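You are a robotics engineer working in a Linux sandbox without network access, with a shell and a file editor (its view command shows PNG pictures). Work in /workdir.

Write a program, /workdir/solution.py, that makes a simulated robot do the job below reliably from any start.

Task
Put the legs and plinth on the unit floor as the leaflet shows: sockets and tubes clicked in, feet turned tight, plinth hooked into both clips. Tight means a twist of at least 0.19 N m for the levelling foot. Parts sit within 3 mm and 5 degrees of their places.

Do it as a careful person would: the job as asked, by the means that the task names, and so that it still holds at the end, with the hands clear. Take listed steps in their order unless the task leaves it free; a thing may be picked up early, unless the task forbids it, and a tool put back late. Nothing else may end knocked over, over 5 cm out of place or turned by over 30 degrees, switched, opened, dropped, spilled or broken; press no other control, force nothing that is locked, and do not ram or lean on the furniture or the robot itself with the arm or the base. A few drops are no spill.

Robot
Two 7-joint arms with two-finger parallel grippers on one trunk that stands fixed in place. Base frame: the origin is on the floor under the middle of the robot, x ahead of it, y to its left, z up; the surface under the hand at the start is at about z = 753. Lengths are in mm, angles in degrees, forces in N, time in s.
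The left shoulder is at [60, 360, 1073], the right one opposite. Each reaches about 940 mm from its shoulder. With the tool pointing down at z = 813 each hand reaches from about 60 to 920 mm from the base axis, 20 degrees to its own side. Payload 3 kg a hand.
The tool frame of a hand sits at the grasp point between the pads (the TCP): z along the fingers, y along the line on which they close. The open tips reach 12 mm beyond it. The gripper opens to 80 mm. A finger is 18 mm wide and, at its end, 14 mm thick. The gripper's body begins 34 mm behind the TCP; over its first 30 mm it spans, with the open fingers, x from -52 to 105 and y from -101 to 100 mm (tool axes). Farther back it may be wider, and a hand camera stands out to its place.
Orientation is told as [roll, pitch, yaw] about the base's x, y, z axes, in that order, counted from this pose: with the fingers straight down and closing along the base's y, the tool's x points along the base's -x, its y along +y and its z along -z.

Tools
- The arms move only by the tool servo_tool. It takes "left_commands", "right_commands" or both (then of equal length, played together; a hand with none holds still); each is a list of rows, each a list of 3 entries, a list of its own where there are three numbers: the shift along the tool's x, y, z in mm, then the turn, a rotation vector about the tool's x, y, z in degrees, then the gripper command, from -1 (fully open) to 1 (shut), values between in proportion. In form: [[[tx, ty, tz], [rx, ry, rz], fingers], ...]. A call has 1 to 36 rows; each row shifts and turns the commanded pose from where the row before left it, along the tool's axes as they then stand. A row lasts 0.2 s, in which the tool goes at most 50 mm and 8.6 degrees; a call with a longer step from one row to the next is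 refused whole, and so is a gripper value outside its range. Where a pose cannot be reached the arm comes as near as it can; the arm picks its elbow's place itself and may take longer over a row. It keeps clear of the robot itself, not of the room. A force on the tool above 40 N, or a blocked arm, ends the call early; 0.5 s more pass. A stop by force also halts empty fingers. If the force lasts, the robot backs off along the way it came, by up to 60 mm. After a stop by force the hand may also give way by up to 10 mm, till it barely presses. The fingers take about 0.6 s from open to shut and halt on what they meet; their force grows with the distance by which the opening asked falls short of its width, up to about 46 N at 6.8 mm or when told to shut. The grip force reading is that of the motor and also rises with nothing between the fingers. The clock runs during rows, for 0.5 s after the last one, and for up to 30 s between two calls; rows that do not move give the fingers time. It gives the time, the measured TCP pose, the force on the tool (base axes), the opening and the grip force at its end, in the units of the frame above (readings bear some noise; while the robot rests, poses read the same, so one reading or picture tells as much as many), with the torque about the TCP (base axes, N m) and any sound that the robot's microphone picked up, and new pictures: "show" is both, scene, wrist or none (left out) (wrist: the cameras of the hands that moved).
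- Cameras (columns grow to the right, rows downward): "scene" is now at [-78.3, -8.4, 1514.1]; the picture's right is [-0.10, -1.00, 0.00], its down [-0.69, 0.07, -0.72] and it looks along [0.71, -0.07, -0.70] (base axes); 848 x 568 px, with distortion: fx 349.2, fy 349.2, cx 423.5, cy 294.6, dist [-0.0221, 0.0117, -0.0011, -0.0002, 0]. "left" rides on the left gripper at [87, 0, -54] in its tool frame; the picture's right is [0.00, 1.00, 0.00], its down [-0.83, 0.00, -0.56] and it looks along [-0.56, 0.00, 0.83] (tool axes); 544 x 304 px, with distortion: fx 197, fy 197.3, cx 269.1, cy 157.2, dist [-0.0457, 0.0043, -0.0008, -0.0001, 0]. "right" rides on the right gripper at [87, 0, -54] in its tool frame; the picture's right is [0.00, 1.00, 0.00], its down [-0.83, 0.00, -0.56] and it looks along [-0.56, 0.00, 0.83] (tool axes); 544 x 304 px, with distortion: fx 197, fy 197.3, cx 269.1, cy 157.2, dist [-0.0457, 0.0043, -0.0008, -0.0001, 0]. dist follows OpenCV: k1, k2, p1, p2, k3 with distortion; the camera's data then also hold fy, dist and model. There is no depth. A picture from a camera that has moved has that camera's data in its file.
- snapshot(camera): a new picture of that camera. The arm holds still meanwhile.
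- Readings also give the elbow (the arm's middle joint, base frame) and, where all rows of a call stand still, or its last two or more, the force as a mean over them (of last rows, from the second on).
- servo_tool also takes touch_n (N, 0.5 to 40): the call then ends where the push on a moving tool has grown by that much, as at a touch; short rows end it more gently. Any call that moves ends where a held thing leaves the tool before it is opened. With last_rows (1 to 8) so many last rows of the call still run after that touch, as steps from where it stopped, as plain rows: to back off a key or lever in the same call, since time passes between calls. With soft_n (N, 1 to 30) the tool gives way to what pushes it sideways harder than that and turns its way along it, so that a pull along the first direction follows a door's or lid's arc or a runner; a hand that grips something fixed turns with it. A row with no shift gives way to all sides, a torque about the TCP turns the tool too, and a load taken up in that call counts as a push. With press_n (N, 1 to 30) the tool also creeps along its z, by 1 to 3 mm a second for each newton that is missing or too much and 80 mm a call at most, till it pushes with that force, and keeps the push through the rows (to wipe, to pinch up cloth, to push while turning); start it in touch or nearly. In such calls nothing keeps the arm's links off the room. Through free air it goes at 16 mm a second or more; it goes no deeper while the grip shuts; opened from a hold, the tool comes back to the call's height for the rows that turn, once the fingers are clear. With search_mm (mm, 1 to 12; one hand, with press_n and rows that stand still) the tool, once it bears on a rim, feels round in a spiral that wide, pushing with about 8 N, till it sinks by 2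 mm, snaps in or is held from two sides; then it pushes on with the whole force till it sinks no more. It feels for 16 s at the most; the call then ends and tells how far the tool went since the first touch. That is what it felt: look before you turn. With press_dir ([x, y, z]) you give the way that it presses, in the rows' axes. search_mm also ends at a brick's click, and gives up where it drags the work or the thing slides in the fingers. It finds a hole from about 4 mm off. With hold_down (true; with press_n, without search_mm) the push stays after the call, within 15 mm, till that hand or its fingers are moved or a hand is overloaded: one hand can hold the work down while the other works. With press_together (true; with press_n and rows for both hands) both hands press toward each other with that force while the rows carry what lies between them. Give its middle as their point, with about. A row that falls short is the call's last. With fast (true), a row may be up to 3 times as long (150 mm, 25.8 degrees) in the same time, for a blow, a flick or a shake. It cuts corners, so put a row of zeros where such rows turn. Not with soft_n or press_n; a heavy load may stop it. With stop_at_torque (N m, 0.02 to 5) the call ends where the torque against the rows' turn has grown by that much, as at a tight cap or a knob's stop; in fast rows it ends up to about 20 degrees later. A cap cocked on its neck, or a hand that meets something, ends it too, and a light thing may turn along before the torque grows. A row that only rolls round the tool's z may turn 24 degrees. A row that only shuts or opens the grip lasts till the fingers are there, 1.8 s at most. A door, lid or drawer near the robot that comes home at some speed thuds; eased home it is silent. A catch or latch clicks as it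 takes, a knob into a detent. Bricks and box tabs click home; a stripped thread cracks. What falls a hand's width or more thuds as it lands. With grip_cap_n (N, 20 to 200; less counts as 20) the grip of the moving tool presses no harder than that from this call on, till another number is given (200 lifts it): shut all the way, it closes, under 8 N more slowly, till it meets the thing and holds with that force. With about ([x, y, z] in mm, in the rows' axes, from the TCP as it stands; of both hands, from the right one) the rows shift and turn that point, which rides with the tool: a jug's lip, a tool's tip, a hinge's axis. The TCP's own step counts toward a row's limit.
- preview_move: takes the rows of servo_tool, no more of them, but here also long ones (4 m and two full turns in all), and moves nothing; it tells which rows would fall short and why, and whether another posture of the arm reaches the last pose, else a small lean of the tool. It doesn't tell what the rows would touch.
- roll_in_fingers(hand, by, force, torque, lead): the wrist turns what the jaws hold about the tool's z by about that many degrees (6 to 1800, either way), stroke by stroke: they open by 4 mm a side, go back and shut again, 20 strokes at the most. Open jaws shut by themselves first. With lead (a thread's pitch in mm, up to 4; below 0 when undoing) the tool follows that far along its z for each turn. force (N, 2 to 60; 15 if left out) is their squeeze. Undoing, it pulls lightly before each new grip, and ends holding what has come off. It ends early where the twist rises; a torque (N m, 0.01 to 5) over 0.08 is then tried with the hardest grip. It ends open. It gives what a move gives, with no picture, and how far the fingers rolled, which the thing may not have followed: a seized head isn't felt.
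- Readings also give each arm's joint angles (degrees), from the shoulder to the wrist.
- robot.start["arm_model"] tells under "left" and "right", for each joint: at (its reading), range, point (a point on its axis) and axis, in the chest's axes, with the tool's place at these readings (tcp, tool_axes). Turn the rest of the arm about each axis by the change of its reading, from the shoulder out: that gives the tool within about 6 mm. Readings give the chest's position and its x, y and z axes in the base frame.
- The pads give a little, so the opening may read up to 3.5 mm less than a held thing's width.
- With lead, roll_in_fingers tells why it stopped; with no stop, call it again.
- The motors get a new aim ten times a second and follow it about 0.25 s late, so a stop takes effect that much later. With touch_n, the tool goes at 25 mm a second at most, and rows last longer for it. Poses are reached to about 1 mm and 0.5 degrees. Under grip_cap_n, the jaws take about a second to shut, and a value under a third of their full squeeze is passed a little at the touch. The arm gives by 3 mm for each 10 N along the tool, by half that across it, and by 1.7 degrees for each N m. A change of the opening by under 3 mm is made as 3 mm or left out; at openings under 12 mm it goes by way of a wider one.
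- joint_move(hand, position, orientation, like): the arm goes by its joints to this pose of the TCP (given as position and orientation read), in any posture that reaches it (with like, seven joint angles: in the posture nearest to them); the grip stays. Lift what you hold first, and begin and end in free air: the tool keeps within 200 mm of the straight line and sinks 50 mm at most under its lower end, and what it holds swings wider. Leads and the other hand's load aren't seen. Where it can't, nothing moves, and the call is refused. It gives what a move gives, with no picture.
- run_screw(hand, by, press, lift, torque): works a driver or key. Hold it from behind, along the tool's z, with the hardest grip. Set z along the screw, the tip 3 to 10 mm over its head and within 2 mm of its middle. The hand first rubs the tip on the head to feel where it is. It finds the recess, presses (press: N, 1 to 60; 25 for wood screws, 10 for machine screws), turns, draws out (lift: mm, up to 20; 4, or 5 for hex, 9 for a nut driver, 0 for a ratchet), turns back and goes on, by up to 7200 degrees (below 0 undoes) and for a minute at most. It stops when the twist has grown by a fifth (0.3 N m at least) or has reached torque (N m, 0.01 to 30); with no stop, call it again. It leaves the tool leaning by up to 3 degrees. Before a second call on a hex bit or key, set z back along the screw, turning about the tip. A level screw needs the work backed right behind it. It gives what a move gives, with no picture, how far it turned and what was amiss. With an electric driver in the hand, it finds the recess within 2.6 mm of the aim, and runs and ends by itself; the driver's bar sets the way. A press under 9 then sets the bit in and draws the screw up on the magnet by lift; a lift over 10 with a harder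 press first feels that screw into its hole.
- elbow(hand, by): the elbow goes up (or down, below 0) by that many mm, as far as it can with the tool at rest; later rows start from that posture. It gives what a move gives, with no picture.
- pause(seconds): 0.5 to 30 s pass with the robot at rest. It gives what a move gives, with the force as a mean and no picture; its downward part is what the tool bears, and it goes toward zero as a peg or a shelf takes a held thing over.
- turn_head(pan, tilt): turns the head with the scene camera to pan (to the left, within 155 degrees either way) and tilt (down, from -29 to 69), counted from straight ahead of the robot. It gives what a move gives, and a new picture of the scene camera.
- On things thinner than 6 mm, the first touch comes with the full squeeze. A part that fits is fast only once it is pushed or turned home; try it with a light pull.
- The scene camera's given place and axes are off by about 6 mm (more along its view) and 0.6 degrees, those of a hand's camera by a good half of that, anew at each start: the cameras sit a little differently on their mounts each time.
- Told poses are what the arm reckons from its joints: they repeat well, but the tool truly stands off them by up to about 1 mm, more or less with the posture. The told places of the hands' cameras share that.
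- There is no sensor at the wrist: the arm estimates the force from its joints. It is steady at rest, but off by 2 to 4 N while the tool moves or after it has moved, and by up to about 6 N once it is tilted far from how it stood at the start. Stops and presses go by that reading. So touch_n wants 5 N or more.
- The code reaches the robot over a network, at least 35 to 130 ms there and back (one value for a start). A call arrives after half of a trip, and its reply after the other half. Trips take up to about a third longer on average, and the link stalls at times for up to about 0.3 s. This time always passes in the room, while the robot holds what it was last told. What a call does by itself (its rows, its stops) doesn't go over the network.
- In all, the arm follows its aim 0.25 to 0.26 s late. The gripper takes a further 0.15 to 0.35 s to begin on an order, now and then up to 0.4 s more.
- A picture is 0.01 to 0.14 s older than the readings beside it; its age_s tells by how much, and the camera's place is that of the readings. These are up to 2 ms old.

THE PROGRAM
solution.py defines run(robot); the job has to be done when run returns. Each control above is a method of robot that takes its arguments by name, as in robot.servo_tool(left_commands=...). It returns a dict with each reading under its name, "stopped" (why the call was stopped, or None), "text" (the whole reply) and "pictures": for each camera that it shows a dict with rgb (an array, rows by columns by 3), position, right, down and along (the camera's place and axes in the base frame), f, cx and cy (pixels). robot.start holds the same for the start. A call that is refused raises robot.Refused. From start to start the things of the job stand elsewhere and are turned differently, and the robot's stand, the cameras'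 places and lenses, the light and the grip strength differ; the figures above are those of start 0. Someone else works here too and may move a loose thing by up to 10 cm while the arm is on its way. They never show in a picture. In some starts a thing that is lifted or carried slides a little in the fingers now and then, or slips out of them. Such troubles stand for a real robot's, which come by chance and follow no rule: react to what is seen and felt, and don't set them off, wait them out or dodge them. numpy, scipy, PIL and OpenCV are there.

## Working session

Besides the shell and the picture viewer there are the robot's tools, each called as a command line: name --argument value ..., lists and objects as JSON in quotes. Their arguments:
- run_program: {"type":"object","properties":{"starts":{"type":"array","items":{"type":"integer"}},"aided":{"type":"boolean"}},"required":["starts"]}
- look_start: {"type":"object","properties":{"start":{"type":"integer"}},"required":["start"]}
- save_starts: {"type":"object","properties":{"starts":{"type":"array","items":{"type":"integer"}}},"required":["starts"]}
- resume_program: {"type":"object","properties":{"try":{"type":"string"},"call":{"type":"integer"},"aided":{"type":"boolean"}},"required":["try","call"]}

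Start 0 reads:
time: 0.0
left_position: [632.2, 300.2, 1059.0]
left_orientation: [0.0, 0.0, 0.0]
left_contact_force: [0.0, 0.0, 0.0]
left_moment: [0.0, 0.0, 0.0]
left_opening: 80.0
left_gripper_force: 0.1
left_joint angles: [5.7, 5.3, 0.2, 113.7, 0.0, 61.0, 6.0]
left_elbow: [171.1, 349.1, 1380.0]
right_position: [589.0, -168.7, 1062.4]
right_orientation: [0.0, 0.0, 0.0]
right_contact_force: [0.0, 0.0, 0.0]
right_moment: [0.0, 0.0, 0.0]
right_opening: 80.0
right_gripper_force: 0.0
right_joint angles: [15.2, 3.0, 4.7, 116.2, -0.3, 60.9, 20.1]
right_elbow: [152.9, -328.0, 1384.1]
chest position: [0.2, -0.0, 1072.8]
chest axes: [[1.0, 0.0, 0.0], [0.0, 1.0, 0.0], [0.0, 0.0, 1.0]]
head pan, tilt: [-5.6, 44.3]
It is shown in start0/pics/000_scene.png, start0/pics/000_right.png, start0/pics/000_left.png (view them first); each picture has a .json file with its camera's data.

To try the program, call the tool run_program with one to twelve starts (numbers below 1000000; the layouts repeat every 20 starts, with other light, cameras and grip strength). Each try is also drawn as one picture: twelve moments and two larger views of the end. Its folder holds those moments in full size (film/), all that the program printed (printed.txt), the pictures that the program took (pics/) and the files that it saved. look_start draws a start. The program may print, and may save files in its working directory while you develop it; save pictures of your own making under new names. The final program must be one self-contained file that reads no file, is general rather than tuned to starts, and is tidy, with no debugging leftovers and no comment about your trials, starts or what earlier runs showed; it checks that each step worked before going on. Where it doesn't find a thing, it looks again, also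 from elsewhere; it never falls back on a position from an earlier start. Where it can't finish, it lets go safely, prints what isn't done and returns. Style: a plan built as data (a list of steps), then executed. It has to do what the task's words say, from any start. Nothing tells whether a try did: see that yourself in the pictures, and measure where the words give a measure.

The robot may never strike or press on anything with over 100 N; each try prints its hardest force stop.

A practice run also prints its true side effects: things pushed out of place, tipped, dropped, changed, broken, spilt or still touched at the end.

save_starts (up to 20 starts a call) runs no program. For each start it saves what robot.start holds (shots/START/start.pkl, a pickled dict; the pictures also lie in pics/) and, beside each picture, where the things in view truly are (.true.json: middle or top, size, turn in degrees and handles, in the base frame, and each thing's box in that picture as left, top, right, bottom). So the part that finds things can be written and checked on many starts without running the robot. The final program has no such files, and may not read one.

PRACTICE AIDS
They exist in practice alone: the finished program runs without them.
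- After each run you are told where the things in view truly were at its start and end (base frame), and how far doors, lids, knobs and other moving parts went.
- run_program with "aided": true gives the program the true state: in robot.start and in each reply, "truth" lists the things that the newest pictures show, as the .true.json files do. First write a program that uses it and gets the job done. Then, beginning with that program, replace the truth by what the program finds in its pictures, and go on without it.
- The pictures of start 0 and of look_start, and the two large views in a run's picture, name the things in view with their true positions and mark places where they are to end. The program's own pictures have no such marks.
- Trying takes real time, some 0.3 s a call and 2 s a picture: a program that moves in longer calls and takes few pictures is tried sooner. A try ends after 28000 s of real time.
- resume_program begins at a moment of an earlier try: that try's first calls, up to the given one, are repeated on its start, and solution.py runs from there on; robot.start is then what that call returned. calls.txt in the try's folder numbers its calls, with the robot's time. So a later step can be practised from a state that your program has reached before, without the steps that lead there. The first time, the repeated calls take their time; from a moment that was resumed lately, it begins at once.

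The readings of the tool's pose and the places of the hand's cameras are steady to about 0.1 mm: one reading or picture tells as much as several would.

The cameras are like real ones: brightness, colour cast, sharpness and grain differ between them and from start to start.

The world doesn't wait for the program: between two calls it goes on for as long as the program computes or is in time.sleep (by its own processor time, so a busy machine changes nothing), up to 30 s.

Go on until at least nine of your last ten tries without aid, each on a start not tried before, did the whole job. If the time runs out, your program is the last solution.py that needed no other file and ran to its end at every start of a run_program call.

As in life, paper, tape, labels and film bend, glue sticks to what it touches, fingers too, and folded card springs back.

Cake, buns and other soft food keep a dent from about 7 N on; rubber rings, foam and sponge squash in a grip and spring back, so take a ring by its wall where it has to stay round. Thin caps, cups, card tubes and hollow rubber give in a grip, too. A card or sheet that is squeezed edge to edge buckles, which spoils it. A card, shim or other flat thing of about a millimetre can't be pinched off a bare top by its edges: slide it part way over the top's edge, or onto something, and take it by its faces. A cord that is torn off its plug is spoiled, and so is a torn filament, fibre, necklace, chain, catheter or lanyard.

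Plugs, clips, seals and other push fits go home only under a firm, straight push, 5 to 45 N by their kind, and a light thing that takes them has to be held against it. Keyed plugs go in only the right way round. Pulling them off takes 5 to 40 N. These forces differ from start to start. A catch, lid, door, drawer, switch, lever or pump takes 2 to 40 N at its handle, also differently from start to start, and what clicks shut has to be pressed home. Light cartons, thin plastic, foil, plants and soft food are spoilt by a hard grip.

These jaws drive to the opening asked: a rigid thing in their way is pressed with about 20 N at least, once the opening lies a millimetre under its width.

```bash
cd /workdir; ls -laR . | head -50; cat start0/pics/*.json; nproc; free -g; python3 -c "import cv2, scipy, numpy; print(cv2.__version__, scipy.__version__, numpy.__version__)"; python3 --version
```

```text
.:
total 16
drwxr-xr-x  4 agent agent 4096 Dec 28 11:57 .
drwxr-xr-x 22 root  root  4096 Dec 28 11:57 ..
drwxr-xr-x  2 agent agent 4096 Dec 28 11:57 pics
drwxr-xr-x  3 agent agent 4096 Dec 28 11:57 start0

./pics:
total 8
drwxr-xr-x 2 agent agent 4096 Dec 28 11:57 .
drwxr-xr-x 4 agent agent 4096 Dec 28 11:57 ..

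./start0:
total 12
drwxr-xr-x 3 agent agent 4096 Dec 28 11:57 .
drwxr-xr-x 4 agent agent 4096 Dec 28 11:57 ..
drwxr-xr-x 2 agent agent 4096 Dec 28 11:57 pics

./start0/pics:
total 1256
drwxr-xr-x 2 agent agent   4096 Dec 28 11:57 .
drwxr-xr-x 3 agent agent   4096 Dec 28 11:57 ..
-rw-r--r-- 1 agent agent    273 Jan  1  1970 000_left.json
-rw-r--r-- 1 agent agent 234764 Jan  1  1970 000_left.png
-rw-r--r-- 1 agent agent    273 Jan  1  1970 000_right.json
-rw-r--r-- 1 agent agent 248502 Jan  1  1970 000_right.png
-rw-r--r-- 1 agent agent    276 Jan  1  1970 000_scene.json
-rw-r--r-- 1 agent agent 777489 Jan  1  1970 000_scene.png
{"position": [544.3, 300.7, 1113.6], "right": [0.0003, 1.0, 0.0005], "down": [0.8267, -0.0006, 0.5627], "along": [0.5627, 0.0004, -0.8267], "f": 197.0, "cx": 269.1, "cy": 157.2, "fy": 197.3, "dist": [-0.0457, 0.0043, -0.0008, -0.0001, 0], "model": "radial", "age_s": 0.018}{"position": [503.0, -170.3, 1115.8], "right": [0.0002, 1.0, 0.0005], "down": [0.8267, -0.0003, 0.5627], "along": [0.5627, 0.0003, -0.8267], "f": 197.0, "cx": 269.1, "cy": 157.2, "fy": 197.3, "dist": [-0.0457, 0.0043, -0.0008, -0.0001, 0], "model": "radial", "age_s": 0.04}{"position": [-78.3, -8.4, 1514.1], "right": [-0.0971, -0.9953, 0.0], "down": [-0.6945, 0.0678, -0.7163], "along": [0.7129, -0.0696, -0.6978], "f": 349.2, "cx": 423.5, "cy": 294.6, "fy": 349.2, "dist": [-0.0221, 0.0117, -0.0011, -0.0002, 0], "model": "radial", "age_s": 0.022}2
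               total        used        free      shared  buff/cache   available
Mem:               3           0           3           0           0           3
Swap:              0           0           0
4.12.0 1.16.1 2.3.5
Python 3.13.15
```

View /workdir/start0/pics/000_scene.png

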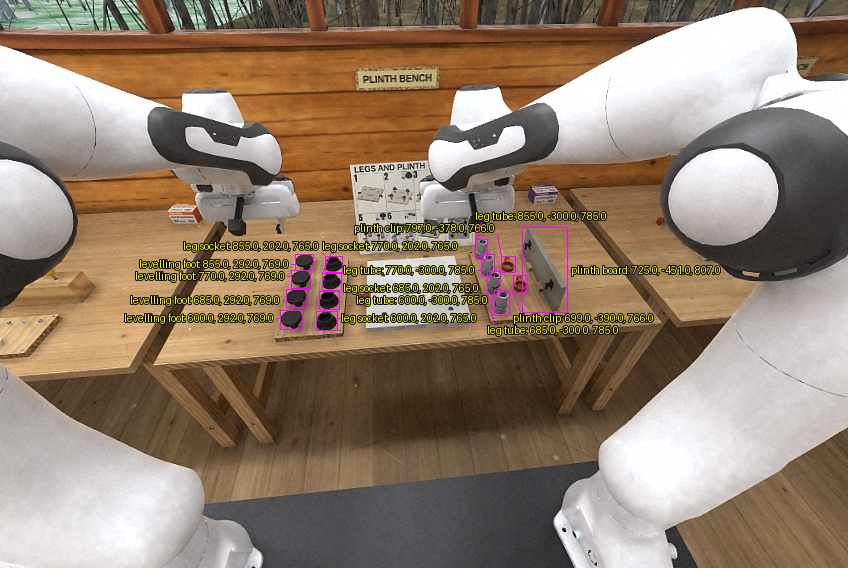

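View /workdir/start0/pics/000_right.png

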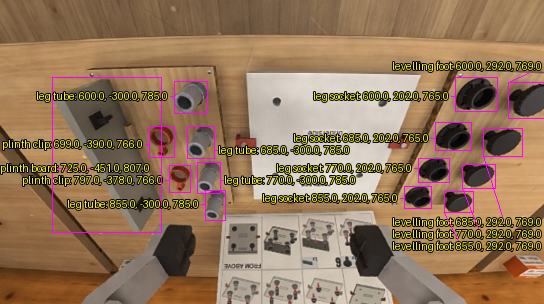

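View /workdir/start0/pics/000_left.png

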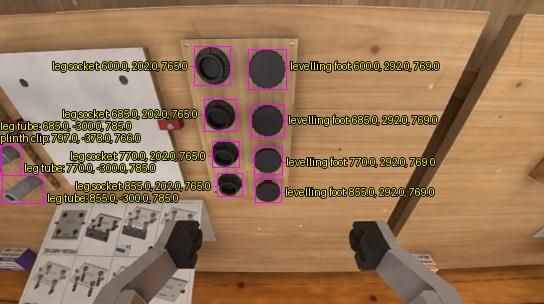

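save_starts --starts '[0,1,2,3,4,5,6,7,8,9,10,11,12,13,14,15,16,17,18,19]'

```text
shots/0: start.pkl, pics/000_scene.true.json, pics/000_right.true.json, pics/000_left.true.json
shots/1: start.pkl, pics/000_scene.true.json, pics/000_right.true.json, pics/000_left.true.json
shots/2: start.pkl, pics/000_scene.true.json, pics/000_right.true.json, pics/000_left.true.json
shots/3: start.pkl, pics/000_scene.true.json, pics/000_right.true.json, pics/000_left.true.json
shots/4: start.pkl, pics/000_scene.true.json, pics/000_right.true.json, pics/000_left.true.json
shots/5: start.pkl, pics/000_scene.true.json, pics/000_right.true.json, pics/000_left.true.json
shots/6: start.pkl, pics/000_scene.true.json, pics/000_right.true.json, pics/000_left.true.json
shots/7: start.pkl, pics/000_scene.true.json, pics/000_right.true.json, pics/000_left.true.json
shots/8: start.pkl, pics/000_scene.true.json, pics/000_right.true.json, pics/000_left.true.json
shots/9: start.pkl, pics/000_scene.true.json, pics/000_right.true.json, pics/000_left.true.json
shots/10: start.pkl, pics/000_scene.true.json, pics/000_right.true.json, pics/000_left.true.json
shots/11: start.pkl, pics/000_scene.true.json, pics/000_right.true.json, pics/000_left.true.json
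shots/12: start.pkl, pics/000_scene.true.json, pics/000_right.true.json, pics/000_left.true.json
shots/13: start.pkl, pics/000_scene.true.json, pics/000_right.true.json, pics/000_left.true.json
shots/14: start.pkl, pics/000_scene.true.json, pics/000_right.true.json, pics/000_left.true.json
shots/15: start.pkl, pics/000_scene.true.json, pics/000_right.true.json, pics/000_left.true.json
shots/16: start.pkl, pics/000_scene.true.json, pics/000_right.true.json, pics/000_left.true.json
shots/17: start.pkl, pics/000_scene.true.json, pics/000_right.true.json, pics/000_left.true.json
shots/18: start.pkl, pics/000_scene.true.json, pics/000_right.true.json, pics/000_left.true.json
shots/19: start.pkl, pics/000_scene.true.json, pics/000_right.true.json, pics/000_left.true.json
```

look_start --start 1

```text
time: 0.0
left_position: [597.2, 252.7, 1057.8]
left_orientation: [0.0, 0.0, 0.0]
left_contact_force: [0.0, 0.0, 0.0]
left_moment: [0.0, 0.0, 0.0]
left_opening: 80.0
left_gripper_force: 0.0
left_joint angles: [7.7, 0.8, 3.6, 119.6, 0.0, 59.6, 11.3]
left_elbow: [144.9, 343.0, 1388.2]
right_position: [529.5, -148.6, 986.0]
right_orientation: [0.0, 0.0, 0.0]
right_contact_force: [0.0, 0.0, 0.0]
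right_moment: [0.0, 0.0, 0.0]
right_opening: 80.0
right_gripper_force: 0.1
right_joint angles: [19.0, 0.7, 5.3, 131.2, -0.1, 48.1, 24.3]
right_elbow: [139.1, -325.0, 1388.0]
chest position: [-0.1, 0.0, 1072.9]
chest axes: [[1.0, 0.0, 0.0], [0.0, 1.0, 0.0], [0.0, 0.0, 1.0]]
head pan, tilt: [-3.3, 43.2]
pictures: runs/002_start1/pics/000_scene.png, runs/002_start1/pics/000_right.png, runs/002_start1/pics/000_left.png
```

```bash
cd /workdir; ls shots/0 shots/0/pics; cat shots/0/pics/000_scene.true.json; echo; cat shots/1/pics/000_scene.true.json; python3 -c "
import pickle
d=pickle.load(open('shots/0/start.pkl','rb'))
for k,v in d.items():
    if k!='pictures': print(k, v)
print({k:{a:(b if a!='rgb' else b.shape) for a,b in v.items()} for k,v in d['pictures'].items()})
"
```

```text
shots/0:
pics
start.pkl

shots/0/pics:
000_left.json
000_left.png
000_left.true.json
000_right.json
000_right.png
000_right.true.json
000_scene.json
000_scene.png
000_scene.true.json
{"time_s": 0.0, "things": [{"name": "plinth clip", "centre": [699.0, -390.0, 766.0], "size": [41.0, 66.0, 16.0], "yaw": -103.0, "tilt": 0, "foot_top_z": [758.0, 774.0], "box": [513, 275, 527, 292]}, {"name": "plinth clip", "centre": [797.0, -378.0, 766.0], "size": [41.0, 66.0, 16.0], "yaw": -102.0, "tilt": 0, "foot_top_z": [758.0, 774.0], "box": [501, 256, 515, 272]}, {"name": "plinth board", "centre": [725.0, -451.0, 807.0], "size": [298.0, 33.0, 98.0], "yaw": -180.0, "tilt": 0, "foot_top_z": [758.0, 856.0], "box": [522, 227, 567, 312]}, {"name": "leg socket", "centre": [600.0, 202.0, 765.0], "size": [58.0, 58.0, 38.0], "yaw": -90.0, "tilt": 0, "foot_top_z": [746.0, 784.0], "box": [316, 311, 337, 330]}, {"name": "leg tube", "centre": [600.0, -300.0, 785.0], "size": [38.0, 38.0, 74.0], "yaw": -90.0, "tilt": 0, "foot_top_z":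 [748.0, 822.0], "box": [494, 290, 509, 315]}, {"name": "levelling foot", "centre": [600.0, 292.0, 769.0], "size": [55.0, 55.0, 53.0], "yaw": -90.0, "tilt": 0, "foot_top_z": [743.0, 796.0], "box": [280, 310, 302, 329]}, {"name": "leg socket", "centre": [685.0, 202.0, 765.0], "size": [58.0, 58.0, 38.0], "yaw": -90.0, "tilt": 0, "foot_top_z": [746.0, 784.0], "box": [319, 291, 339, 309]}, {"name": "leg tube", "centre": [685.0, -300.0, 785.0], "size": [38.0, 38.0, 74.0], "yaw": -90.0, "tilt": 0, "foot_top_z": [748.0, 822.0], "box": [487, 271, 500, 294]}, {"name": "levelling foot", "centre": [685.0, 292.0, 769.0], "size": [55.0, 55.0, 53.0], "yaw": -90.0, "tilt": 0, "foot_top_z": [743.0, 796.0], "box": [286, 289, 307, 307]}, {"name": "leg socket", "centre": [770.0, 202.0, 765.0], "size": [58.0, 58.0, 38.0], "yaw": -90.0, "tilt": 0, "foot_top_z": [746.0, 784.0], "box": [322, 273, 341, 290]}, {"name": "leg tube", "centre": [770.0, -300.0, 785.0], "size": [38.0, 38.0, 74.0], "yaw": -90.0, "tilt": 0, "foot_top_z": [748.0, 822.0], "box": [481, 254, 494, 276]}, {"name": "levelling foot", "centre": [770.0, 292.0, 769.0], "size": [55.0, 55.0, 53.0], "yaw": -90.0, "tilt": 0, "foot_top_z": [743.0, 796.0], "box": [291, 270, 310, 288]}, {"name": "leg socket", "centre": [855.0, 202.0, 765.0], "size": [58.0, 58.0, 38.0], "yaw": -90.0, "tilt": 0, "foot_top_z": [746.0, 784.0], "box": [325, 256, 342, 272]}, {"name": "leg tube", "centre": [855.0, -300.0, 785.0], "size": [38.0, 38.0, 74.0], "yaw": -90.0, "tilt": 0, "foot_top_z": [748.0, 822.0], "box": [475, 239, 487, 259]}, {"name": "levelling foot", "centre": [855.0, 292.0, 769.0], "size": [55.0, 55.0, 53.0], "yaw": -90.0, "tilt": 0, "foot_top_z": [743.0, 796.0], "box": [295, 254, 313, 270]}]}
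{"time_s": 0.0, "things": [{"name": "plinth clip", "centre": [629.0, -373.0, 766.0], "size": [41.0, 66.0, 16.0], "yaw": -119.0, "tilt": 0, "foot_top_z": [758.0, 774.0], "box": [521, 300, 536, 318]}, {"name": "plinth clip", "centre": [736.0, -373.0, 766.0], "size": [41.0, 66.0, 16.0], "yaw": -84.0, "tilt": 0, "foot_top_z": [758.0, 774.0], "box": [515, 277, 529, 294]}, {"name": "plinth board", "centre": [725.0, -451.0, 807.0], "size": [298.0, 33.0, 98.0], "yaw": -180.0, "tilt": 0, "foot_top_z": [758.0, 856.0], "box": [531, 238, 574, 321]}, {"name": "leg socket", "centre": [600.0, 202.0, 765.0], "size": [58.0, 58.0, 38.0], "yaw": -90.0, "tilt": 0, "foot_top_z": [746.0, 784.0], "box": [330, 315, 350, 333]}, {"name": "leg tube", "centre": [600.0, -300.0, 785.0], "size": [38.0, 38.0, 74.0], "yaw": -90.0, "tilt": 0, "foot_top_z": [748.0, 822.0], "box": [502, 300, 517, 322]}, {"name": "levelling foot", "centre": [600.0, 292.0, 769.0], "size": [55.0, 55.0, 53.0], "yaw": -90.0, "tilt": 0, "foot_top_z": [743.0, 796.0], "box": [297, 311, 317, 330]}, {"name": "leg socket", "centre": [685.0, 202.0, 765.0], "size": [58.0, 58.0, 38.0], "yaw": -90.0, "tilt": 0, "foot_top_z": [746.0, 784.0], "box": [333, 295, 352, 312]}, {"name": "leg tube", "centre": [685.0, -300.0, 785.0], "size": [38.0, 38.0, 74.0], "yaw": -90.0, "tilt": 0, "foot_top_z": [748.0, 822.0], "box": [496, 280, 510, 302]}, {"name": "levelling foot", "centre": [685.0, 292.0, 769.0], "size": [55.0, 55.0, 53.0], "yaw": -90.0, "tilt": 0, "foot_top_z": [743.0, 796.0], "box": [302, 292, 322, 309]}, {"name": "leg socket", "centre": [770.0, 202.0, 765.0], "size": [58.0, 58.0, 38.0], "yaw": -90.0, "tilt": 0, "foot_top_z": [746.0, 784.0], "box": [337, 277, 355, 293]}, {"name": "leg tube", "centre": [770.0, -300.0, 785.0], "size": [38.0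, 38.0, 74.0], "yaw": -90.0, "tilt": 0, "foot_top_z": [748.0, 822.0], "box": [491, 269, 503, 285]}, {"name": "levelling foot", "centre": [770.0, 292.0, 769.0], "size": [55.0, 55.0, 53.0], "yaw": -90.0, "tilt": 0, "foot_top_z": [743.0, 796.0], "box": [307, 275, 326, 290]}, {"name": "leg socket", "centre": [855.0, 202.0, 765.0], "size": [58.0, 58.0, 38.0], "yaw": -90.0, "tilt": 0, "foot_top_z": [746.0, 784.0], "box": [340, 261, 357, 276]}, {"name": "leg tube", "centre": [855.0, -300.0, 785.0], "size": [38.0, 38.0, 74.0], "yaw": -90.0, "tilt": 0, "foot_top_z": [748.0, 822.0]}, {"name": "levelling foot", "centre": [855.0, 292.0, 769.0], "size": [55.0, 55.0, 53.0], "yaw": -90.0, "tilt": 0, "foot_top_z": [743.0, 796.0], "box": [312, 259, 330, 274]}]}stopped None
text time: 0.0
left_position: [632.2, 300.2, 1059.0]
left_orientation: [0.0, 0.0, 0.0]
left_contact_force: [0.0, 0.0, 0.0]
left_moment: [0.0, 0.0, 0.0]
left_opening: 80.0
left_gripper_force: 0.1
left_joint angles: [5.7, 5.3, 0.2, 113.7, 0.0, 61.0, 6.0]
left_elbow: [171.1, 349.1, 1380.0]
right_position: [589.0, -168.7, 1062.4]
right_orientation: [0.0, 0.0, 0.0]
right_contact_force: [0.0, 0.0, 0.0]
right_moment: [0.0, 0.0, 0.0]
right_opening: 80.0
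right_gripper_force: 0.0
right_joint angles: [15.2, 3.0, 4.7, 116.2, -0.3, 60.9, 20.1]
right_elbow: [152.9, -328.0, 1384.1]
chest position: [0.2, -0.0, 1072.8]
chest axes: [[1.0, 0.0, 0.0], [0.0, 1.0, 0.0], [0.0, 0.0, 1.0]]
head pan, tilt: [-5.6, 44.3]
time 0.0
left_position [632.2, 300.2, 1059.0]
left_orientation [0.0, 0.0, 0.0]
left_contact_force [0.0, 0.0, 0.0]
left_moment [0.0, 0.0, 0.0]
left_opening 80.0
left_gripper_force 0.1
left_joint angles [5.7, 5.3, 0.2, 113.7, 0.0, 61.0, 6.0]
left_elbow [171.1, 349.1, 1380.0]
right_position [589.0, -168.7, 1062.4]
right_orientation [0.0, 0.0, 0.0]
right_contact_force [0.0, 0.0, 0.0]
right_moment [0.0, 0.0, 0.0]
right_opening 80.0
right_gripper_force 0.0
right_joint angles [15.2, 3.0, 4.7, 116.2, -0.3, 60.9, 20.1]
right_elbow [152.9, -328.0, 1384.1]
chest position [0.2, -0.0, 1072.8]
chest axes [[1.0, 0.0, 0.0], [0.0, 1.0, 0.0], [0.0, 0.0, 1.0]]
head pan, tilt [-5.6, 44.3]
arm_model {'left': {'at': [5.74, 5.28, 0.24, 113.71, -0.04, 60.99, 5.99], 'range': [[-164.0, 164.0], [-99.0, 99.0], [-164.0, 164.0], [6.0, 174.0], [-164.0, 164.0], [-33.0, 179.0], [-209.0, 119.0]], 'point': [[60.0, 360.0, 0.0], [60.0, 360.0, 0.0], [89.0, 357.1, 314.7], [170.7, 348.5, 307.1], [544.5, 309.3, 193.1], [544.5, 309.3, 193.1], [632.0, 300.1, 86.1]], 'axis': [[0.0, 0.0, -1.0], [0.1, 0.995, 0.0], [-0.0916, 0.0092, -0.9958], [0.1042, 0.9946, -0.0004], [-0.8699, 0.0913, 0.4848], [0.1045, 0.9945, 0.0002], [-0.0003, -0.0001, 1.0]], 'slides': [False, False, False, False, False, False, False], 'tcp': [632.0, 300.1, -13.9], 'tool_axes': [[-1.0, 0.0001, -0.0003], [0.0001, 1.0, 0.0001], [0.0003, 0.0001, -1.0]]}, 'right': {'at': [15.21, 2.99, 4.73, 116.15, -0.29, 60.86, 20.08], 'range': [[-164.0, 164.0], [-99.0, 99.0], [-164.0, 164.0], [6.0, 174.0], [-164.0, 164.0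], [-33.0, 179.0], [-209.0, 119.0]], 'point': [[60.0, -360.0, 0.0], [60.0, -360.0, 0.0], [75.9, -355.7, 315.6], [153.3, -327.6, 311.3], [506.3, -199.1, 196.4], [506.3, -199.1, 196.4], [588.9, -168.9, 89.4]], 'axis': [[0.0, 0.0, 1.0], [-0.2624, 0.965, 0.0], [0.0503, 0.0137, 0.9986], [-0.3409, 0.9401, 0.0043], [0.8205, 0.2998, -0.4868], [-0.3432, 0.9393, -0.0001], [0.0002, 0.0, -1.0]], 'slides': [False, False, False, False, False, False, False], 'tcp': [589.0, -168.9, -10.6], 'tool_axes': [[-1.0, 0.0002, -0.0002], [0.0002, 1.0, 0.0], [0.0002, 0.0, -1.0]]}}
{'scene': {'position': array([ -78.3,   -8.4, 1514.1]), 'right': array([-0.0971, -0.9953,  0.    ]), 'down': array([-0.6945,  0.0678, -0.7163]), 'along': array([ 0.7129, -0.0696, -0.6978]), 'f': 349.2, 'cx': 423.5, 'cy': 294.6, 'fy': 349.2, 'dist': array([-0.0221,  0.0117, -0.0011, -0.0002,  0.    ]), 'model': 'radial', 'age_s': 0.022, 'rgb': (568, 848, 3)}, 'right': {'position': array([ 503. , -170.3, 1115.8]), 'right': array([2.e-04, 1.e+00, 5.e-04]), 'down': array([ 8.267e-01, -3.000e-04,  5.627e-01]), 'along': array([ 5.627e-01,  3.000e-04, -8.267e-01]), 'f': 197.0, 'cx': 269.1, 'cy': 157.2, 'fy': 197.3, 'dist': array([-0.0457,  0.0043, -0.0008, -0.0001,  0.    ]), 'model': 'radial', 'age_s': 0.04, 'rgb': (304, 544, 3)}, 'left': {'position': array([ 544.3,  300.7, 1113.6]), 'right': array([3.e-04, 1.e+00, 5.e-04]), 'down': array([ 8.267e-01, -6.000e-04,  5.627e-01]), 'along': array([ 5.627e-01,  4.000e-04, -8.267e-01]), 'f': 197.0, 'cx': 269.1, 'cy': 157.2, 'fy': 197.3, 'dist': array([-0.0457,  0.0043, -0.0008, -0.0001,  0.    ]), 'model': 'radial', 'age_s': 0.018, 'rgb': (304, 544, 3)}}
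```

View /workdir/runs/002_start1/pics/000_scene.png

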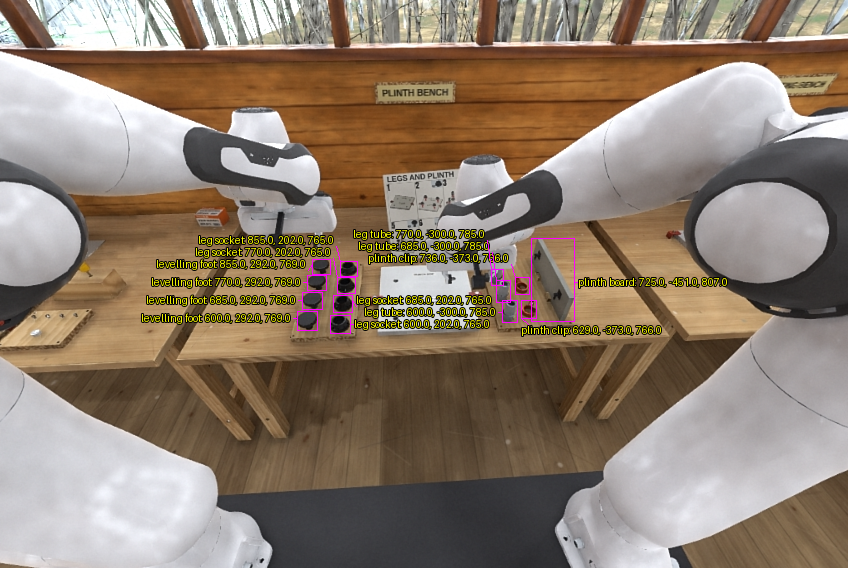

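```bash
cd /workdir; python3 -c "
import json,pickle
for s in range(20):
    th={}
    for c in ['scene','left','right']:
        for t in json.load(open(f'shots/{s}/pics/000_{c}.true.json'))['things']:
            th[(t['name'],tuple(t['centre']))]=t
    d=pickle.load(open(f'shots/{s}/start.pkl','rb'))
    print(s, d['left_position'], d['right_position'], d['left_orientation'],d['right_orientation'], d['head pan, tilt'], d['chest position'])
    for n in ['plinth clip','plinth board','leg socket','leg tube','levelling foot']:
        print('   ',n,[(tuple(int(v) for v in t['centre']),t['yaw']) for k,t in sorted(th.items()) if k[0]==n])
    print('   ', set(k[0] for k in th)-set(['plinth clip','plinth board','leg socket','leg tube','levelling foot']))
"
python3 -c "
from PIL import Image
ims=[Image.open(f'/workdir/shots/{s}/pics/000_scene.png').crop((250,130,630,370)) for s in range(20)]
W=Image.new('RGB',(380*4,240*5))
for i,im in enumerate(ims): W.paste(im,(380*(i%4),240*(i//4)))
W.save('/workdir/pics/all_scene.png')
"
```

```text
0 [632.2, 300.2, 1059.0] [589.0, -168.7, 1062.4] [0.0, 0.0, 0.0] [0.0, 0.0, 0.0] [-5.6, 44.3] [0.2, -0.0, 1072.8]
    plinth clip [((699, -390, 766), -103.0), ((797, -378, 766), -102.0)]
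    plinth board [((725, -451, 807), -180.0)]
    leg socket [((600, 202, 765), -90.0), ((685, 202, 765), -90.0), ((770, 202, 765), -90.0), ((855, 202, 765), -90.0)]
    leg tube [((600, -300, 785), -90.0), ((685, -300, 785), -90.0), ((770, -300, 785), -90.0), ((855, -300, 785), -90.0)]
    levelling foot [((600, 292, 769), -90.0), ((685, 292, 769), -90.0), ((770, 292, 769), -90.0), ((855, 292, 769), -90.0)]
    set()
1 [597.2, 252.7, 1057.8] [529.5, -148.6, 986.0] [0.0, 0.0, 0.0] [0.0, 0.0, 0.0] [-3.3, 43.2] [-0.1, 0.0, 1072.9]
    plinth clip [((629, -373, 766), -119.0), ((736, -373, 766), -84.0)]
    plinth board [((725, -451, 807), -180.0)]
    leg socket [((600, 202, 765), -90.0), ((685, 202, 765), -90.0), ((770, 202, 765), -90.0), ((855, 202, 765), -90.0)]
    leg tube [((600, -300, 785), -90.0), ((685, -300, 785), -90.0), ((770, -300, 785), -90.0), ((855, -300, 785), -90.0)]
    levelling foot [((600, 292, 769), -90.0), ((685, 292, 769), -90.0), ((770, 292, 769), -90.0), ((855, 292, 769), -90.0)]
    set()
2 [491.7, 241.3, 1053.8] [644.6, -145.9, 1073.7] [0.0, 0.0, 0.0] [0.0, 0.0, 0.0] [-6.0, 44.1] [-0.1, -0.1, 1072.9]
    plinth clip [((649, -372, 766), -87.0), ((784, -380, 766), -89.0)]
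    plinth board [((725, -451, 807), -180.0)]
    leg socket [((600, 202, 765), -90.0), ((685, 202, 765), -90.0), ((770, 202, 765), -90.0), ((855, 202, 765), -90.0)]
    leg tube [((600, -300, 785), -90.0), ((685, -300, 785), -90.0), ((770, -300, 785), -90.0), ((855, -300, 785), -90.0)]
    levelling foot [((600, 292, 769), -90.0), ((685, 292, 769), -90.0), ((770, 292, 769), -90.0), ((855, 292, 769), -90.0)]
    set()
3 [527.1, 254.0, 1039.4] [487.9, -178.8, 1066.5] [0.1, 0.1, 0.0] [0.0, 0.0, 0.0] [-7.9, 44.7] [-0.0, -0.2, 1073.0]
    plinth clip [((618, -391, 766), -75.0), ((747, -364, 766), -78.0)]
    plinth board [((725, -451, 807), -180.0)]
    leg socket [((600, 202, 765), -90.0), ((685, 202, 765), -90.0), ((770, 202, 765), -90.0), ((855, 202, 765), -90.0)]
    leg tube [((600, -300, 785), -90.0), ((685, -300, 785), -90.0), ((770, -300, 785), -90.0), ((855, -300, 785), -90.0)]
    levelling foot [((600, 292, 769), -90.0), ((685, 292, 769), -90.0), ((770, 292, 769), -90.0), ((855, 292, 769), -90.0)]
    set()
4 [534.2, 247.9, 987.4] [658.1, -235.3, 995.8] [0.0, 0.0, 0.0] [0.0, 0.1, 0.1] [-3.7, 42.5] [0.0, 0.1, 1073.0]
    plinth clip [((628, -374, 766), -121.0), ((813, -381, 766), -104.0)]
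    plinth board [((725, -451, 807), -180.0)]
    leg socket [((600, 202, 765), -90.0), ((685, 202, 765), -90.0), ((770, 202, 765), -90.0), ((855, 202, 765), -90.0)]
    leg tube [((600, -300, 785), -90.0), ((685, -300, 785), -90.0), ((770, -300, 785), -90.0), ((855, -300, 785), -90.0)]
    levelling foot [((600, 292, 769), -90.0), ((685, 292, 769), -90.0), ((770, 292, 769), -90.0), ((855, 292, 769), -90.0)]
    set()
5 [541.5, 337.2, 1055.2] [483.8, -189.7, 1081.3] [0.0, 0.0, 0.0] [0.0, 0.0, 0.0] [-6.1, 43.3] [-0.1, 0.0, 1072.9]
    plinth clip [((643, -395, 766), -90.0), ((765, -395, 766), -83.0)]
    plinth board [((725, -451, 807), -180.0)]
    leg socket [((600, 202, 765), -90.0), ((685, 202, 765), -90.0), ((770, 202, 765), -90.0), ((855, 202, 765), -90.0)]
    leg tube [((600, -300, 785), -90.0), ((685, -300, 785), -90.0), ((770, -300, 785), -90.0), ((855, -300, 785), -90.0)]
    levelling foot [((600, 292, 769), -90.0), ((685, 292, 769), -90.0), ((770, 292, 769), -90.0), ((855, 292, 769), -90.0)]
    set()
6 [542.7, 251.5, 1042.5] [498.4, -144.5, 1016.3] [0.0, 0.1, 0.0] [0.0, -0.1, -0.1] [-3.6, 42.3] [0.0, -0.2, 1073.1]
    plinth clip [((691, -381, 766), -87.0), ((781, -381, 766), -90.0)]
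    plinth board [((725, -451, 807), -180.0)]
    leg socket [((600, 202, 765), -90.0), ((685, 202, 765), -90.0), ((770, 202, 765), -90.0), ((855, 202, 765), -90.0)]
    leg tube [((600, -300, 785), -90.0), ((685, -300, 785), -90.0), ((770, -300, 785), -90.0), ((855, -300, 785), -90.0)]
    levelling foot [((600, 292, 769), -90.0), ((685, 292, 769), -90.0), ((770, 292, 769), -90.0), ((855, 292, 769), -90.0)]
    set()
7 [615.3, 307.2, 1085.0] [589.2, -220.4, 1027.8] [0.0, 0.1, 0.0] [0.0, 0.0, 0.0] [-3.0, 43.8] [0.0, 0.1, 1072.9]
    plinth clip [((682, -389, 766), -98.0), ((804, -376, 766), -87.0)]
    plinth board [((725, -451, 807), -180.0)]
    leg socket [((600, 202, 765), -90.0), ((685, 202, 765), -90.0), ((770, 202, 765), -90.0), ((855, 202, 765), -90.0)]
    leg tube [((600, -300, 785), -90.0), ((685, -300, 785), -90.0), ((770, -300, 785), -90.0), ((855, -300, 785), -90.0)]
    levelling foot [((600, 292, 769), -90.0), ((685, 292, 769), -90.0), ((770, 292, 769), -90.0), ((855, 292, 769), -90.0)]
    set()
8 [603.4, 260.7, 1040.0] [653.4, -221.2, 999.6] [0.0, -0.1, -0.1] [0.0, 0.0, 0.0] [-5.7, 43.6] [0.1, -0.2, 1073.0]
    plinth clip [((617, -390, 766), -95.0), ((726, -379, 766), -89.0)]
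    plinth board [((725, -451, 807), -180.0)]
    leg socket [((600, 202, 765), -90.0), ((685, 202, 765), -90.0), ((770, 202, 765), -90.0), ((855, 202, 765), -90.0)]
    leg tube [((600, -300, 785), -90.0), ((685, -300, 785), -90.0), ((770, -300, 785), -90.0), ((855, -300, 785), -90.0)]
    levelling foot [((600, 292, 769), -90.0), ((685, 292, 769), -90.0), ((770, 292, 769), -90.0), ((855, 292, 769), -90.0)]
    {'leaflet'}
9 [477.7, 275.7, 1083.9] [609.5, -166.0, 1094.0] [0.0, 0.0, 0.0] [0.0, 0.0, 0.0] [-3.1, 42.5] [0.1, -0.0, 1072.9]
    plinth clip [((688, -394, 766), -98.0), ((832, -372, 766), -80.0)]
    plinth board [((725, -451, 807), -180.0)]
    leg socket [((600, 202, 765), -90.0), ((685, 202, 765), -90.0), ((770, 202, 765), -90.0), ((855, 202, 765), -90.0)]
    leg tube [((600, -300, 785), -90.0), ((685, -300, 785), -90.0), ((770, -300, 785), -90.0), ((855, -300, 785), -90.0)]
    levelling foot [((600, 292, 769), -90.0), ((685, 292, 769), -90.0), ((770, 292, 769), -90.0), ((855, 292, 769), -90.0)]
    set()
10 [583.8, 280.4, 987.3] [496.0, -213.3, 1023.7] [0.0, 0.0, 0.0] [0.0, 0.0, 0.0] [-4.5, 34.9] [0.0, 0.1, 1073.2]
    plinth clip [((650, -379, 766), -98.0), ((793, -395, 766), -93.0)]
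    plinth board [((725, -451, 807), -180.0)]
    leg socket [((600, 202, 765), -90.0), ((685, 202, 765), -90.0), ((770, 202, 765), -90.0), ((855, 202, 765), -90.0)]
    leg tube [((600, -300, 785), -90.0), ((685, -300, 785), -90.0), ((770, -300, 785), -90.0), ((855, -300, 785), -90.0)]
    levelling foot [((600, 292, 769), -90.0), ((685, 292, 769), -90.0), ((770, 292, 769), -90.0), ((855, 292, 769), -90.0)]
    set()
11 [463.0, 226.7, 1004.0] [541.1, -121.7, 1006.8] [0.0, -0.1, -0.1] [0.0, 0.0, 0.1] [-3.8, 42.8] [0.0, -0.0, 1073.2]
    plinth clip [((654, -388, 766), -79.0), ((772, -385, 766), -101.0)]
    plinth board [((725, -451, 807), -180.0)]
    leg socket [((600, 202, 765), -90.0), ((685, 202, 765), -90.0), ((770, 202, 765), -90.0), ((855, 202, 765), -90.0)]
    leg tube [((600, -300, 785), -90.0), ((685, -300, 785), -90.0), ((770, -300, 785), -90.0), ((855, -300, 785), -90.0)]
    levelling foot [((600, 292, 769), -90.0), ((685, 292, 769), -90.0), ((770, 292, 769), -90.0), ((855, 292, 769), -90.0)]
    set()
12 [563.3, 358.2, 1030.3] [640.5, -262.0, 1035.6] [0.0, 0.0, 0.0] [0.0, 0.0, 0.0] [-5.9, 43.8] [0.0, 0.2, 1073.0]
    plinth clip [((688, -375, 766), -88.0), ((836, -392, 766), -96.0)]
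    plinth board [((725, -451, 807), -180.0)]
    leg socket [((600, 202, 765), -90.0), ((685, 202, 765), -90.0), ((770, 202, 765), -90.0), ((855, 202, 765), -90.0)]
    leg tube [((600, -300, 785), -90.0), ((685, -300, 785), -90.0), ((770, -300, 785), -90.0), ((855, -300, 785), -90.0)]
    levelling foot [((600, 292, 769), -90.0), ((685, 292, 769), -90.0), ((770, 292, 769), -90.0), ((855, 292, 769), -90.0)]
    set()
13 [578.9, 275.6, 997.6] [553.9, -171.4, 1046.8] [0.0, 0.0, -0.1] [0.0, 0.0, 0.0] [-4.9, 42.8] [-0.0, 0.2, 1073.1]
    plinth clip [((648, -383, 766), -69.0), ((818, -384, 766), -105.0)]
    plinth board [((725, -451, 807), -180.0)]
    leg socket [((600, 202, 765), -90.0), ((685, 202, 765), -90.0), ((770, 202, 765), -90.0), ((855, 202, 765), -90.0)]
    leg tube [((600, -300, 785), -90.0), ((685, -300, 785), -90.0), ((770, -300, 785), -90.0), ((855, -300, 785), -90.0)]
    levelling foot [((600, 292, 769), -90.0), ((685, 292, 769), -90.0), ((770, 292, 769), -90.0), ((855, 292, 769), -90.0)]
    set()
14 [592.5, 321.8, 998.2] [584.8, -197.0, 1014.8] [0.0, 0.0, 0.0] [0.0, 0.0, 0.0] [-4.3, 43.8] [-0.1, -0.0, 1073.0]
    plinth clip [((693, -382, 766), -73.0), ((801, -386, 766), -100.0)]
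    plinth board [((725, -451, 807), -180.0)]
    leg socket [((600, 202, 765), -90.0), ((685, 202, 765), -90.0), ((770, 202, 765), -90.0), ((855, 202, 765), -90.0)]
    leg tube [((600, -300, 785), -90.0), ((685, -300, 785), -90.0), ((770, -300, 785), -90.0), ((855, -300, 785), -90.0)]
    levelling foot [((600, 292, 769), -90.0), ((685, 292, 769), -90.0), ((770, 292, 769), -90.0), ((855, 292, 769), -90.0)]
    set()
15 [549.1, 331.6, 1034.5] [531.0, -175.6, 1087.7] [0.0, 0.0, 0.0] [0.0, 0.0, 0.0] [-7.4, 45.3] [0.2, 0.1, 1073.0]
    plinth clip [((631, -392, 766), -80.0), ((771, -371, 766), -95.0)]
    plinth board [((725, -451, 807), -180.0)]
    leg socket [((600, 202, 765), -90.0), ((685, 202, 765), -90.0), ((770, 202, 765), -90.0), ((855, 202, 765), -90.0)]
    leg tube [((600, -300, 785), -90.0), ((685, -300, 785), -90.0), ((770, -300, 785), -90.0), ((855, -300, 785), -90.0)]
    levelling foot [((600, 292, 769), -90.0), ((685, 292, 769), -90.0), ((770, 292, 769), -90.0), ((855, 292, 769), -90.0)]
    set()
16 [489.5, 302.7, 993.2] [488.1, -193.0, 1073.6] [0.0, 0.0, 0.0] [0.0, 0.0, 0.0] [-8.2, 45.5] [0.0, -0.1, 1072.9]
    plinth clip [((699, -366, 766), -111.0), ((812, -365, 766), -91.0)]
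    plinth board [((725, -451, 807), -180.0)]
    leg socket [((600, 202, 765), -90.0), ((685, 202, 765), -90.0), ((770, 202, 765), -90.0), ((855, 202, 765), -90.0)]
    leg tube [((600, -300, 785), -90.0), ((685, -300, 785), -90.0), ((770, -300, 785), -90.0), ((855, -300, 785), -90.0)]
    levelling foot [((600, 292, 769), -90.0), ((685, 292, 769), -90.0), ((770, 292, 769), -90.0), ((855, 292, 769), -90.0)]
    set()
17 [511.2, 267.2, 1090.4] [665.5, -172.3, 1042.0] [0.0, 0.0, 0.0] [0.0, 0.0, 0.0] [-3.9, 43.8] [0.1, -0.1, 1073.1]
    plinth clip [((678, -376, 766), -93.0), ((804, -370, 766), -78.0)]
    plinth board [((725, -451, 807), -180.0)]
    leg socket [((600, 202, 765), -90.0), ((685, 202, 765), -90.0), ((770, 202, 765), -90.0), ((855, 202, 765), -90.0)]
    leg tube [((600, -300, 785), -90.0), ((685, -300, 785), -90.0), ((770, -300, 785), -90.0), ((855, -300, 785), -90.0)]
    levelling foot [((600, 292, 769), -90.0), ((685, 292, 769), -90.0), ((770, 292, 769), -90.0), ((855, 292, 769), -90.0)]
    set()
18 [481.5, 320.8, 1064.2] [636.3, -145.5, 1091.9] [0.0, 0.1, 0.0] [0.0, 0.0, 0.0] [-8.2, 45.2] [0.1, -0.0, 1073.0]
    plinth clip [((620, -373, 766), -114.0), ((746, -368, 766), -103.0)]
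    plinth board [((725, -451, 807), -180.0)]
    leg socket [((600, 202, 765), -90.0), ((685, 202, 765), -90.0), ((770, 202, 765), -90.0), ((855, 202, 765), -90.0)]
    leg tube [((600, -300, 785), -90.0), ((685, -300, 785), -90.0), ((770, -300, 785), -90.0), ((855, -300, 785), -90.0)]
    levelling foot [((600, 292, 769), -90.0), ((685, 292, 769), -90.0), ((770, 292, 769), -90.0), ((855, 292, 769), -90.0)]
    set()
19 [547.7, 224.6, 1050.1] [638.3, -153.9, 1074.8] [0.0, 0.0, 0.0] [0.0, -0.1, 0.0] [-5.8, 45.0] [-0.0, 0.1, 1073.2]
    plinth clip [((666, -394, 766), -87.0), ((782, -381, 766), -88.0)]
    plinth board [((725, -451, 807), -180.0)]
    leg socket [((600, 202, 765), -90.0), ((685, 202, 765), -90.0), ((770, 202, 765), -90.0), ((855, 202, 765), -90.0)]
    leg tube [((600, -300, 785), -90.0), ((685, -300, 785), -90.0), ((770, -300, 785), -90.0), ((855, -300, 785), -90.0)]
    levelling foot [((600, 292, 769), -90.0), ((685, 292, 769), -90.0), ((770, 292, 769), -90.0), ((855, 292, 769), -90.0)]
    set()
```

View /workdir/pics/all_scene.png

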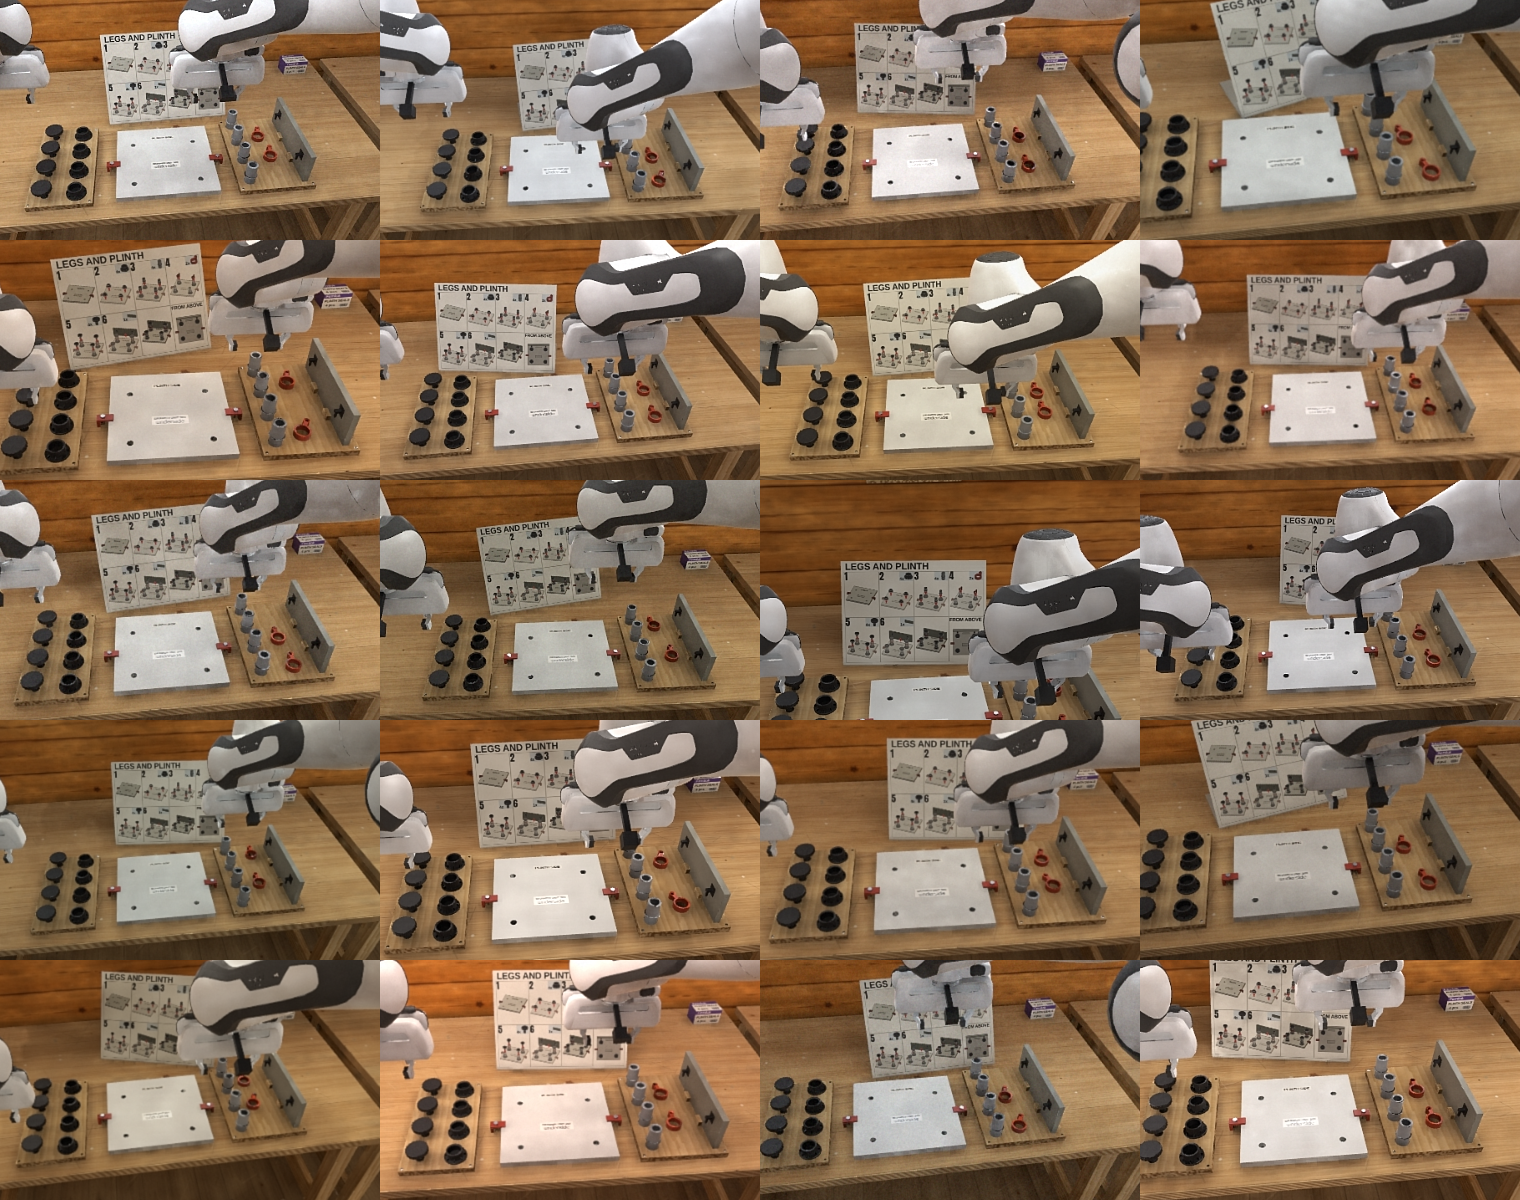

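```bash
mkdir -p /workdir/dev; cd /workdir/dev; cat > base.py <<'EOF'
import numpy as np, cv2, pickle, json
from scipy.spatial.transform import Rotation as Rot
R0 = np.diag([-1., 1., -1.])
def rot(roll=0, pitch=0, yaw=0):
    return Rot.from_euler('xyz', [roll, pitch, yaw], degrees=True).as_matrix() @ R0
class B:
    def __init__(s, robot):
        s.r = robot; s.last = robot.start
        s.grip = {h: 1 - 2*robot.start[h+'_opening']/80 for h in ('left','right')}
        s.grip = {h: (-1. if g < -0.95 else g) for h, g in s.grip.items()}
        s.n = 0
    def pose(s, h):
        return np.array(s.last[h+'_position'], float), rot(*s.last[h+'_orientation'])
    def rows(s, h, way, step=40., ang=8.):
        p, R = s.pose(h); rows = []
        for q, Q in way:
            q = np.array(q, float); Q = R if Q is None else Q
            rv = Rot.from_matrix(R.T @ Q).as_rotvec(degrees=True)
            n = max(1, int(np.ceil(max(np.linalg.norm(q-p)/step, np.linalg.norm(rv)/ang))))
            d = (q-p)/n
            for i in range(n):
                rows.append([list(R.T @ d), list(rv/n), s.grip[h]])
                R = R @ Rot.from_rotvec(rv/n, degrees=True).as_matrix()
            p = q
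        return rows
    def servo(s, h, rows, **kw):
        s.last = s.r.servo_tool(**{h+'_commands': rows}, **kw)
        s.log(h, kw)
        return s.last
    def log(s, h, tag=''):
        l = s.last
        extra = [x for x in l['text'].split('\n') if not x.startswith(('left_','right_','chest','head','time','pictures'))]
        print(f"t={l['time']} {h} {tag} p={l[h+'_position']} o={l[h+'_orientation']} F={l[h+'_contact_force']} M={l[h+'_moment']} op={l[h+'_opening']} gf={l[h+'_gripper_force']} stop={l['stopped']} {extra}")
    def move(s, h, *way, step=40., ang=8., **kw):
        rows = s.rows(h, way, step, ang)
        while rows:
            s.servo(h, rows[:36], **kw); rows = rows[36:]
        return s.last
    def open(s, h, mm, n=1, **kw):
        s.grip[h] = float(np.clip(1 - 2*mm/80, -1, 1))
        return s.servo(h, [[[0,0,0],[0,0,0],s.grip[h]]]*n, **kw)
    def snap(s, cam, name=None):
        r = s.r.snapshot(camera=cam)
        pic = r['pictures'][cam]
        if name:
            pickle.dump(dict(pic=pic, reading={k:v for k,v in r.items() if k!='pictures'}), open(name+'.pkl','wb'))
        return pic
EOF
cat > e1.py <<'EOF'
def run(robot):
    import os; print(os.getcwd(), [x for x in dir(robot)])
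    b = B(robot)
    b.move('left', ([550,350,1050], rot()))
    b.move('right', ([830,-40,960], rot(0,-35,0)))
    print(b.last)
    b.snap('right','leaf0')
    for i,(y,z) in enumerate([(40,930),(-40,930),(-120,930),(-120,850),(-40,850),(40,850)]):
        b.move('right', ([900,y,z], rot(0,-35,0)))
        b.snap('right',f'leaf{i+1}')
    b.move('right', ([720,-40,950], rot()))
    b.snap('right','floor')
    b.move('right', ([720,-40,900], rot(0,30,0)))
    b.snap('right','floor2')
    b.move('right', ([620,-330,920], rot()))
    b.snap('right','tubes')
    b.move('right', ([700,-370,900], rot()))
    b.snap('right','tubes2')
    b.move('right', ([700,-370,900], rot(0,0,-80)))
    b.snap('right','plinth')
    b.move('right', ([720,-450,920], rot(0,0,80)))
    b.snap('right','plinth2')
    b.move('left', ([620,247,860], rot()))
    b.snap('left','sock')
    b.move('left', ([580,247,820], rot(0,-30,0)))
    b.snap('left','sock2')
    b.snap('scene','scene')
EOF
cat base.py e1.py > ../solution.py
```

```text
(no output)
```

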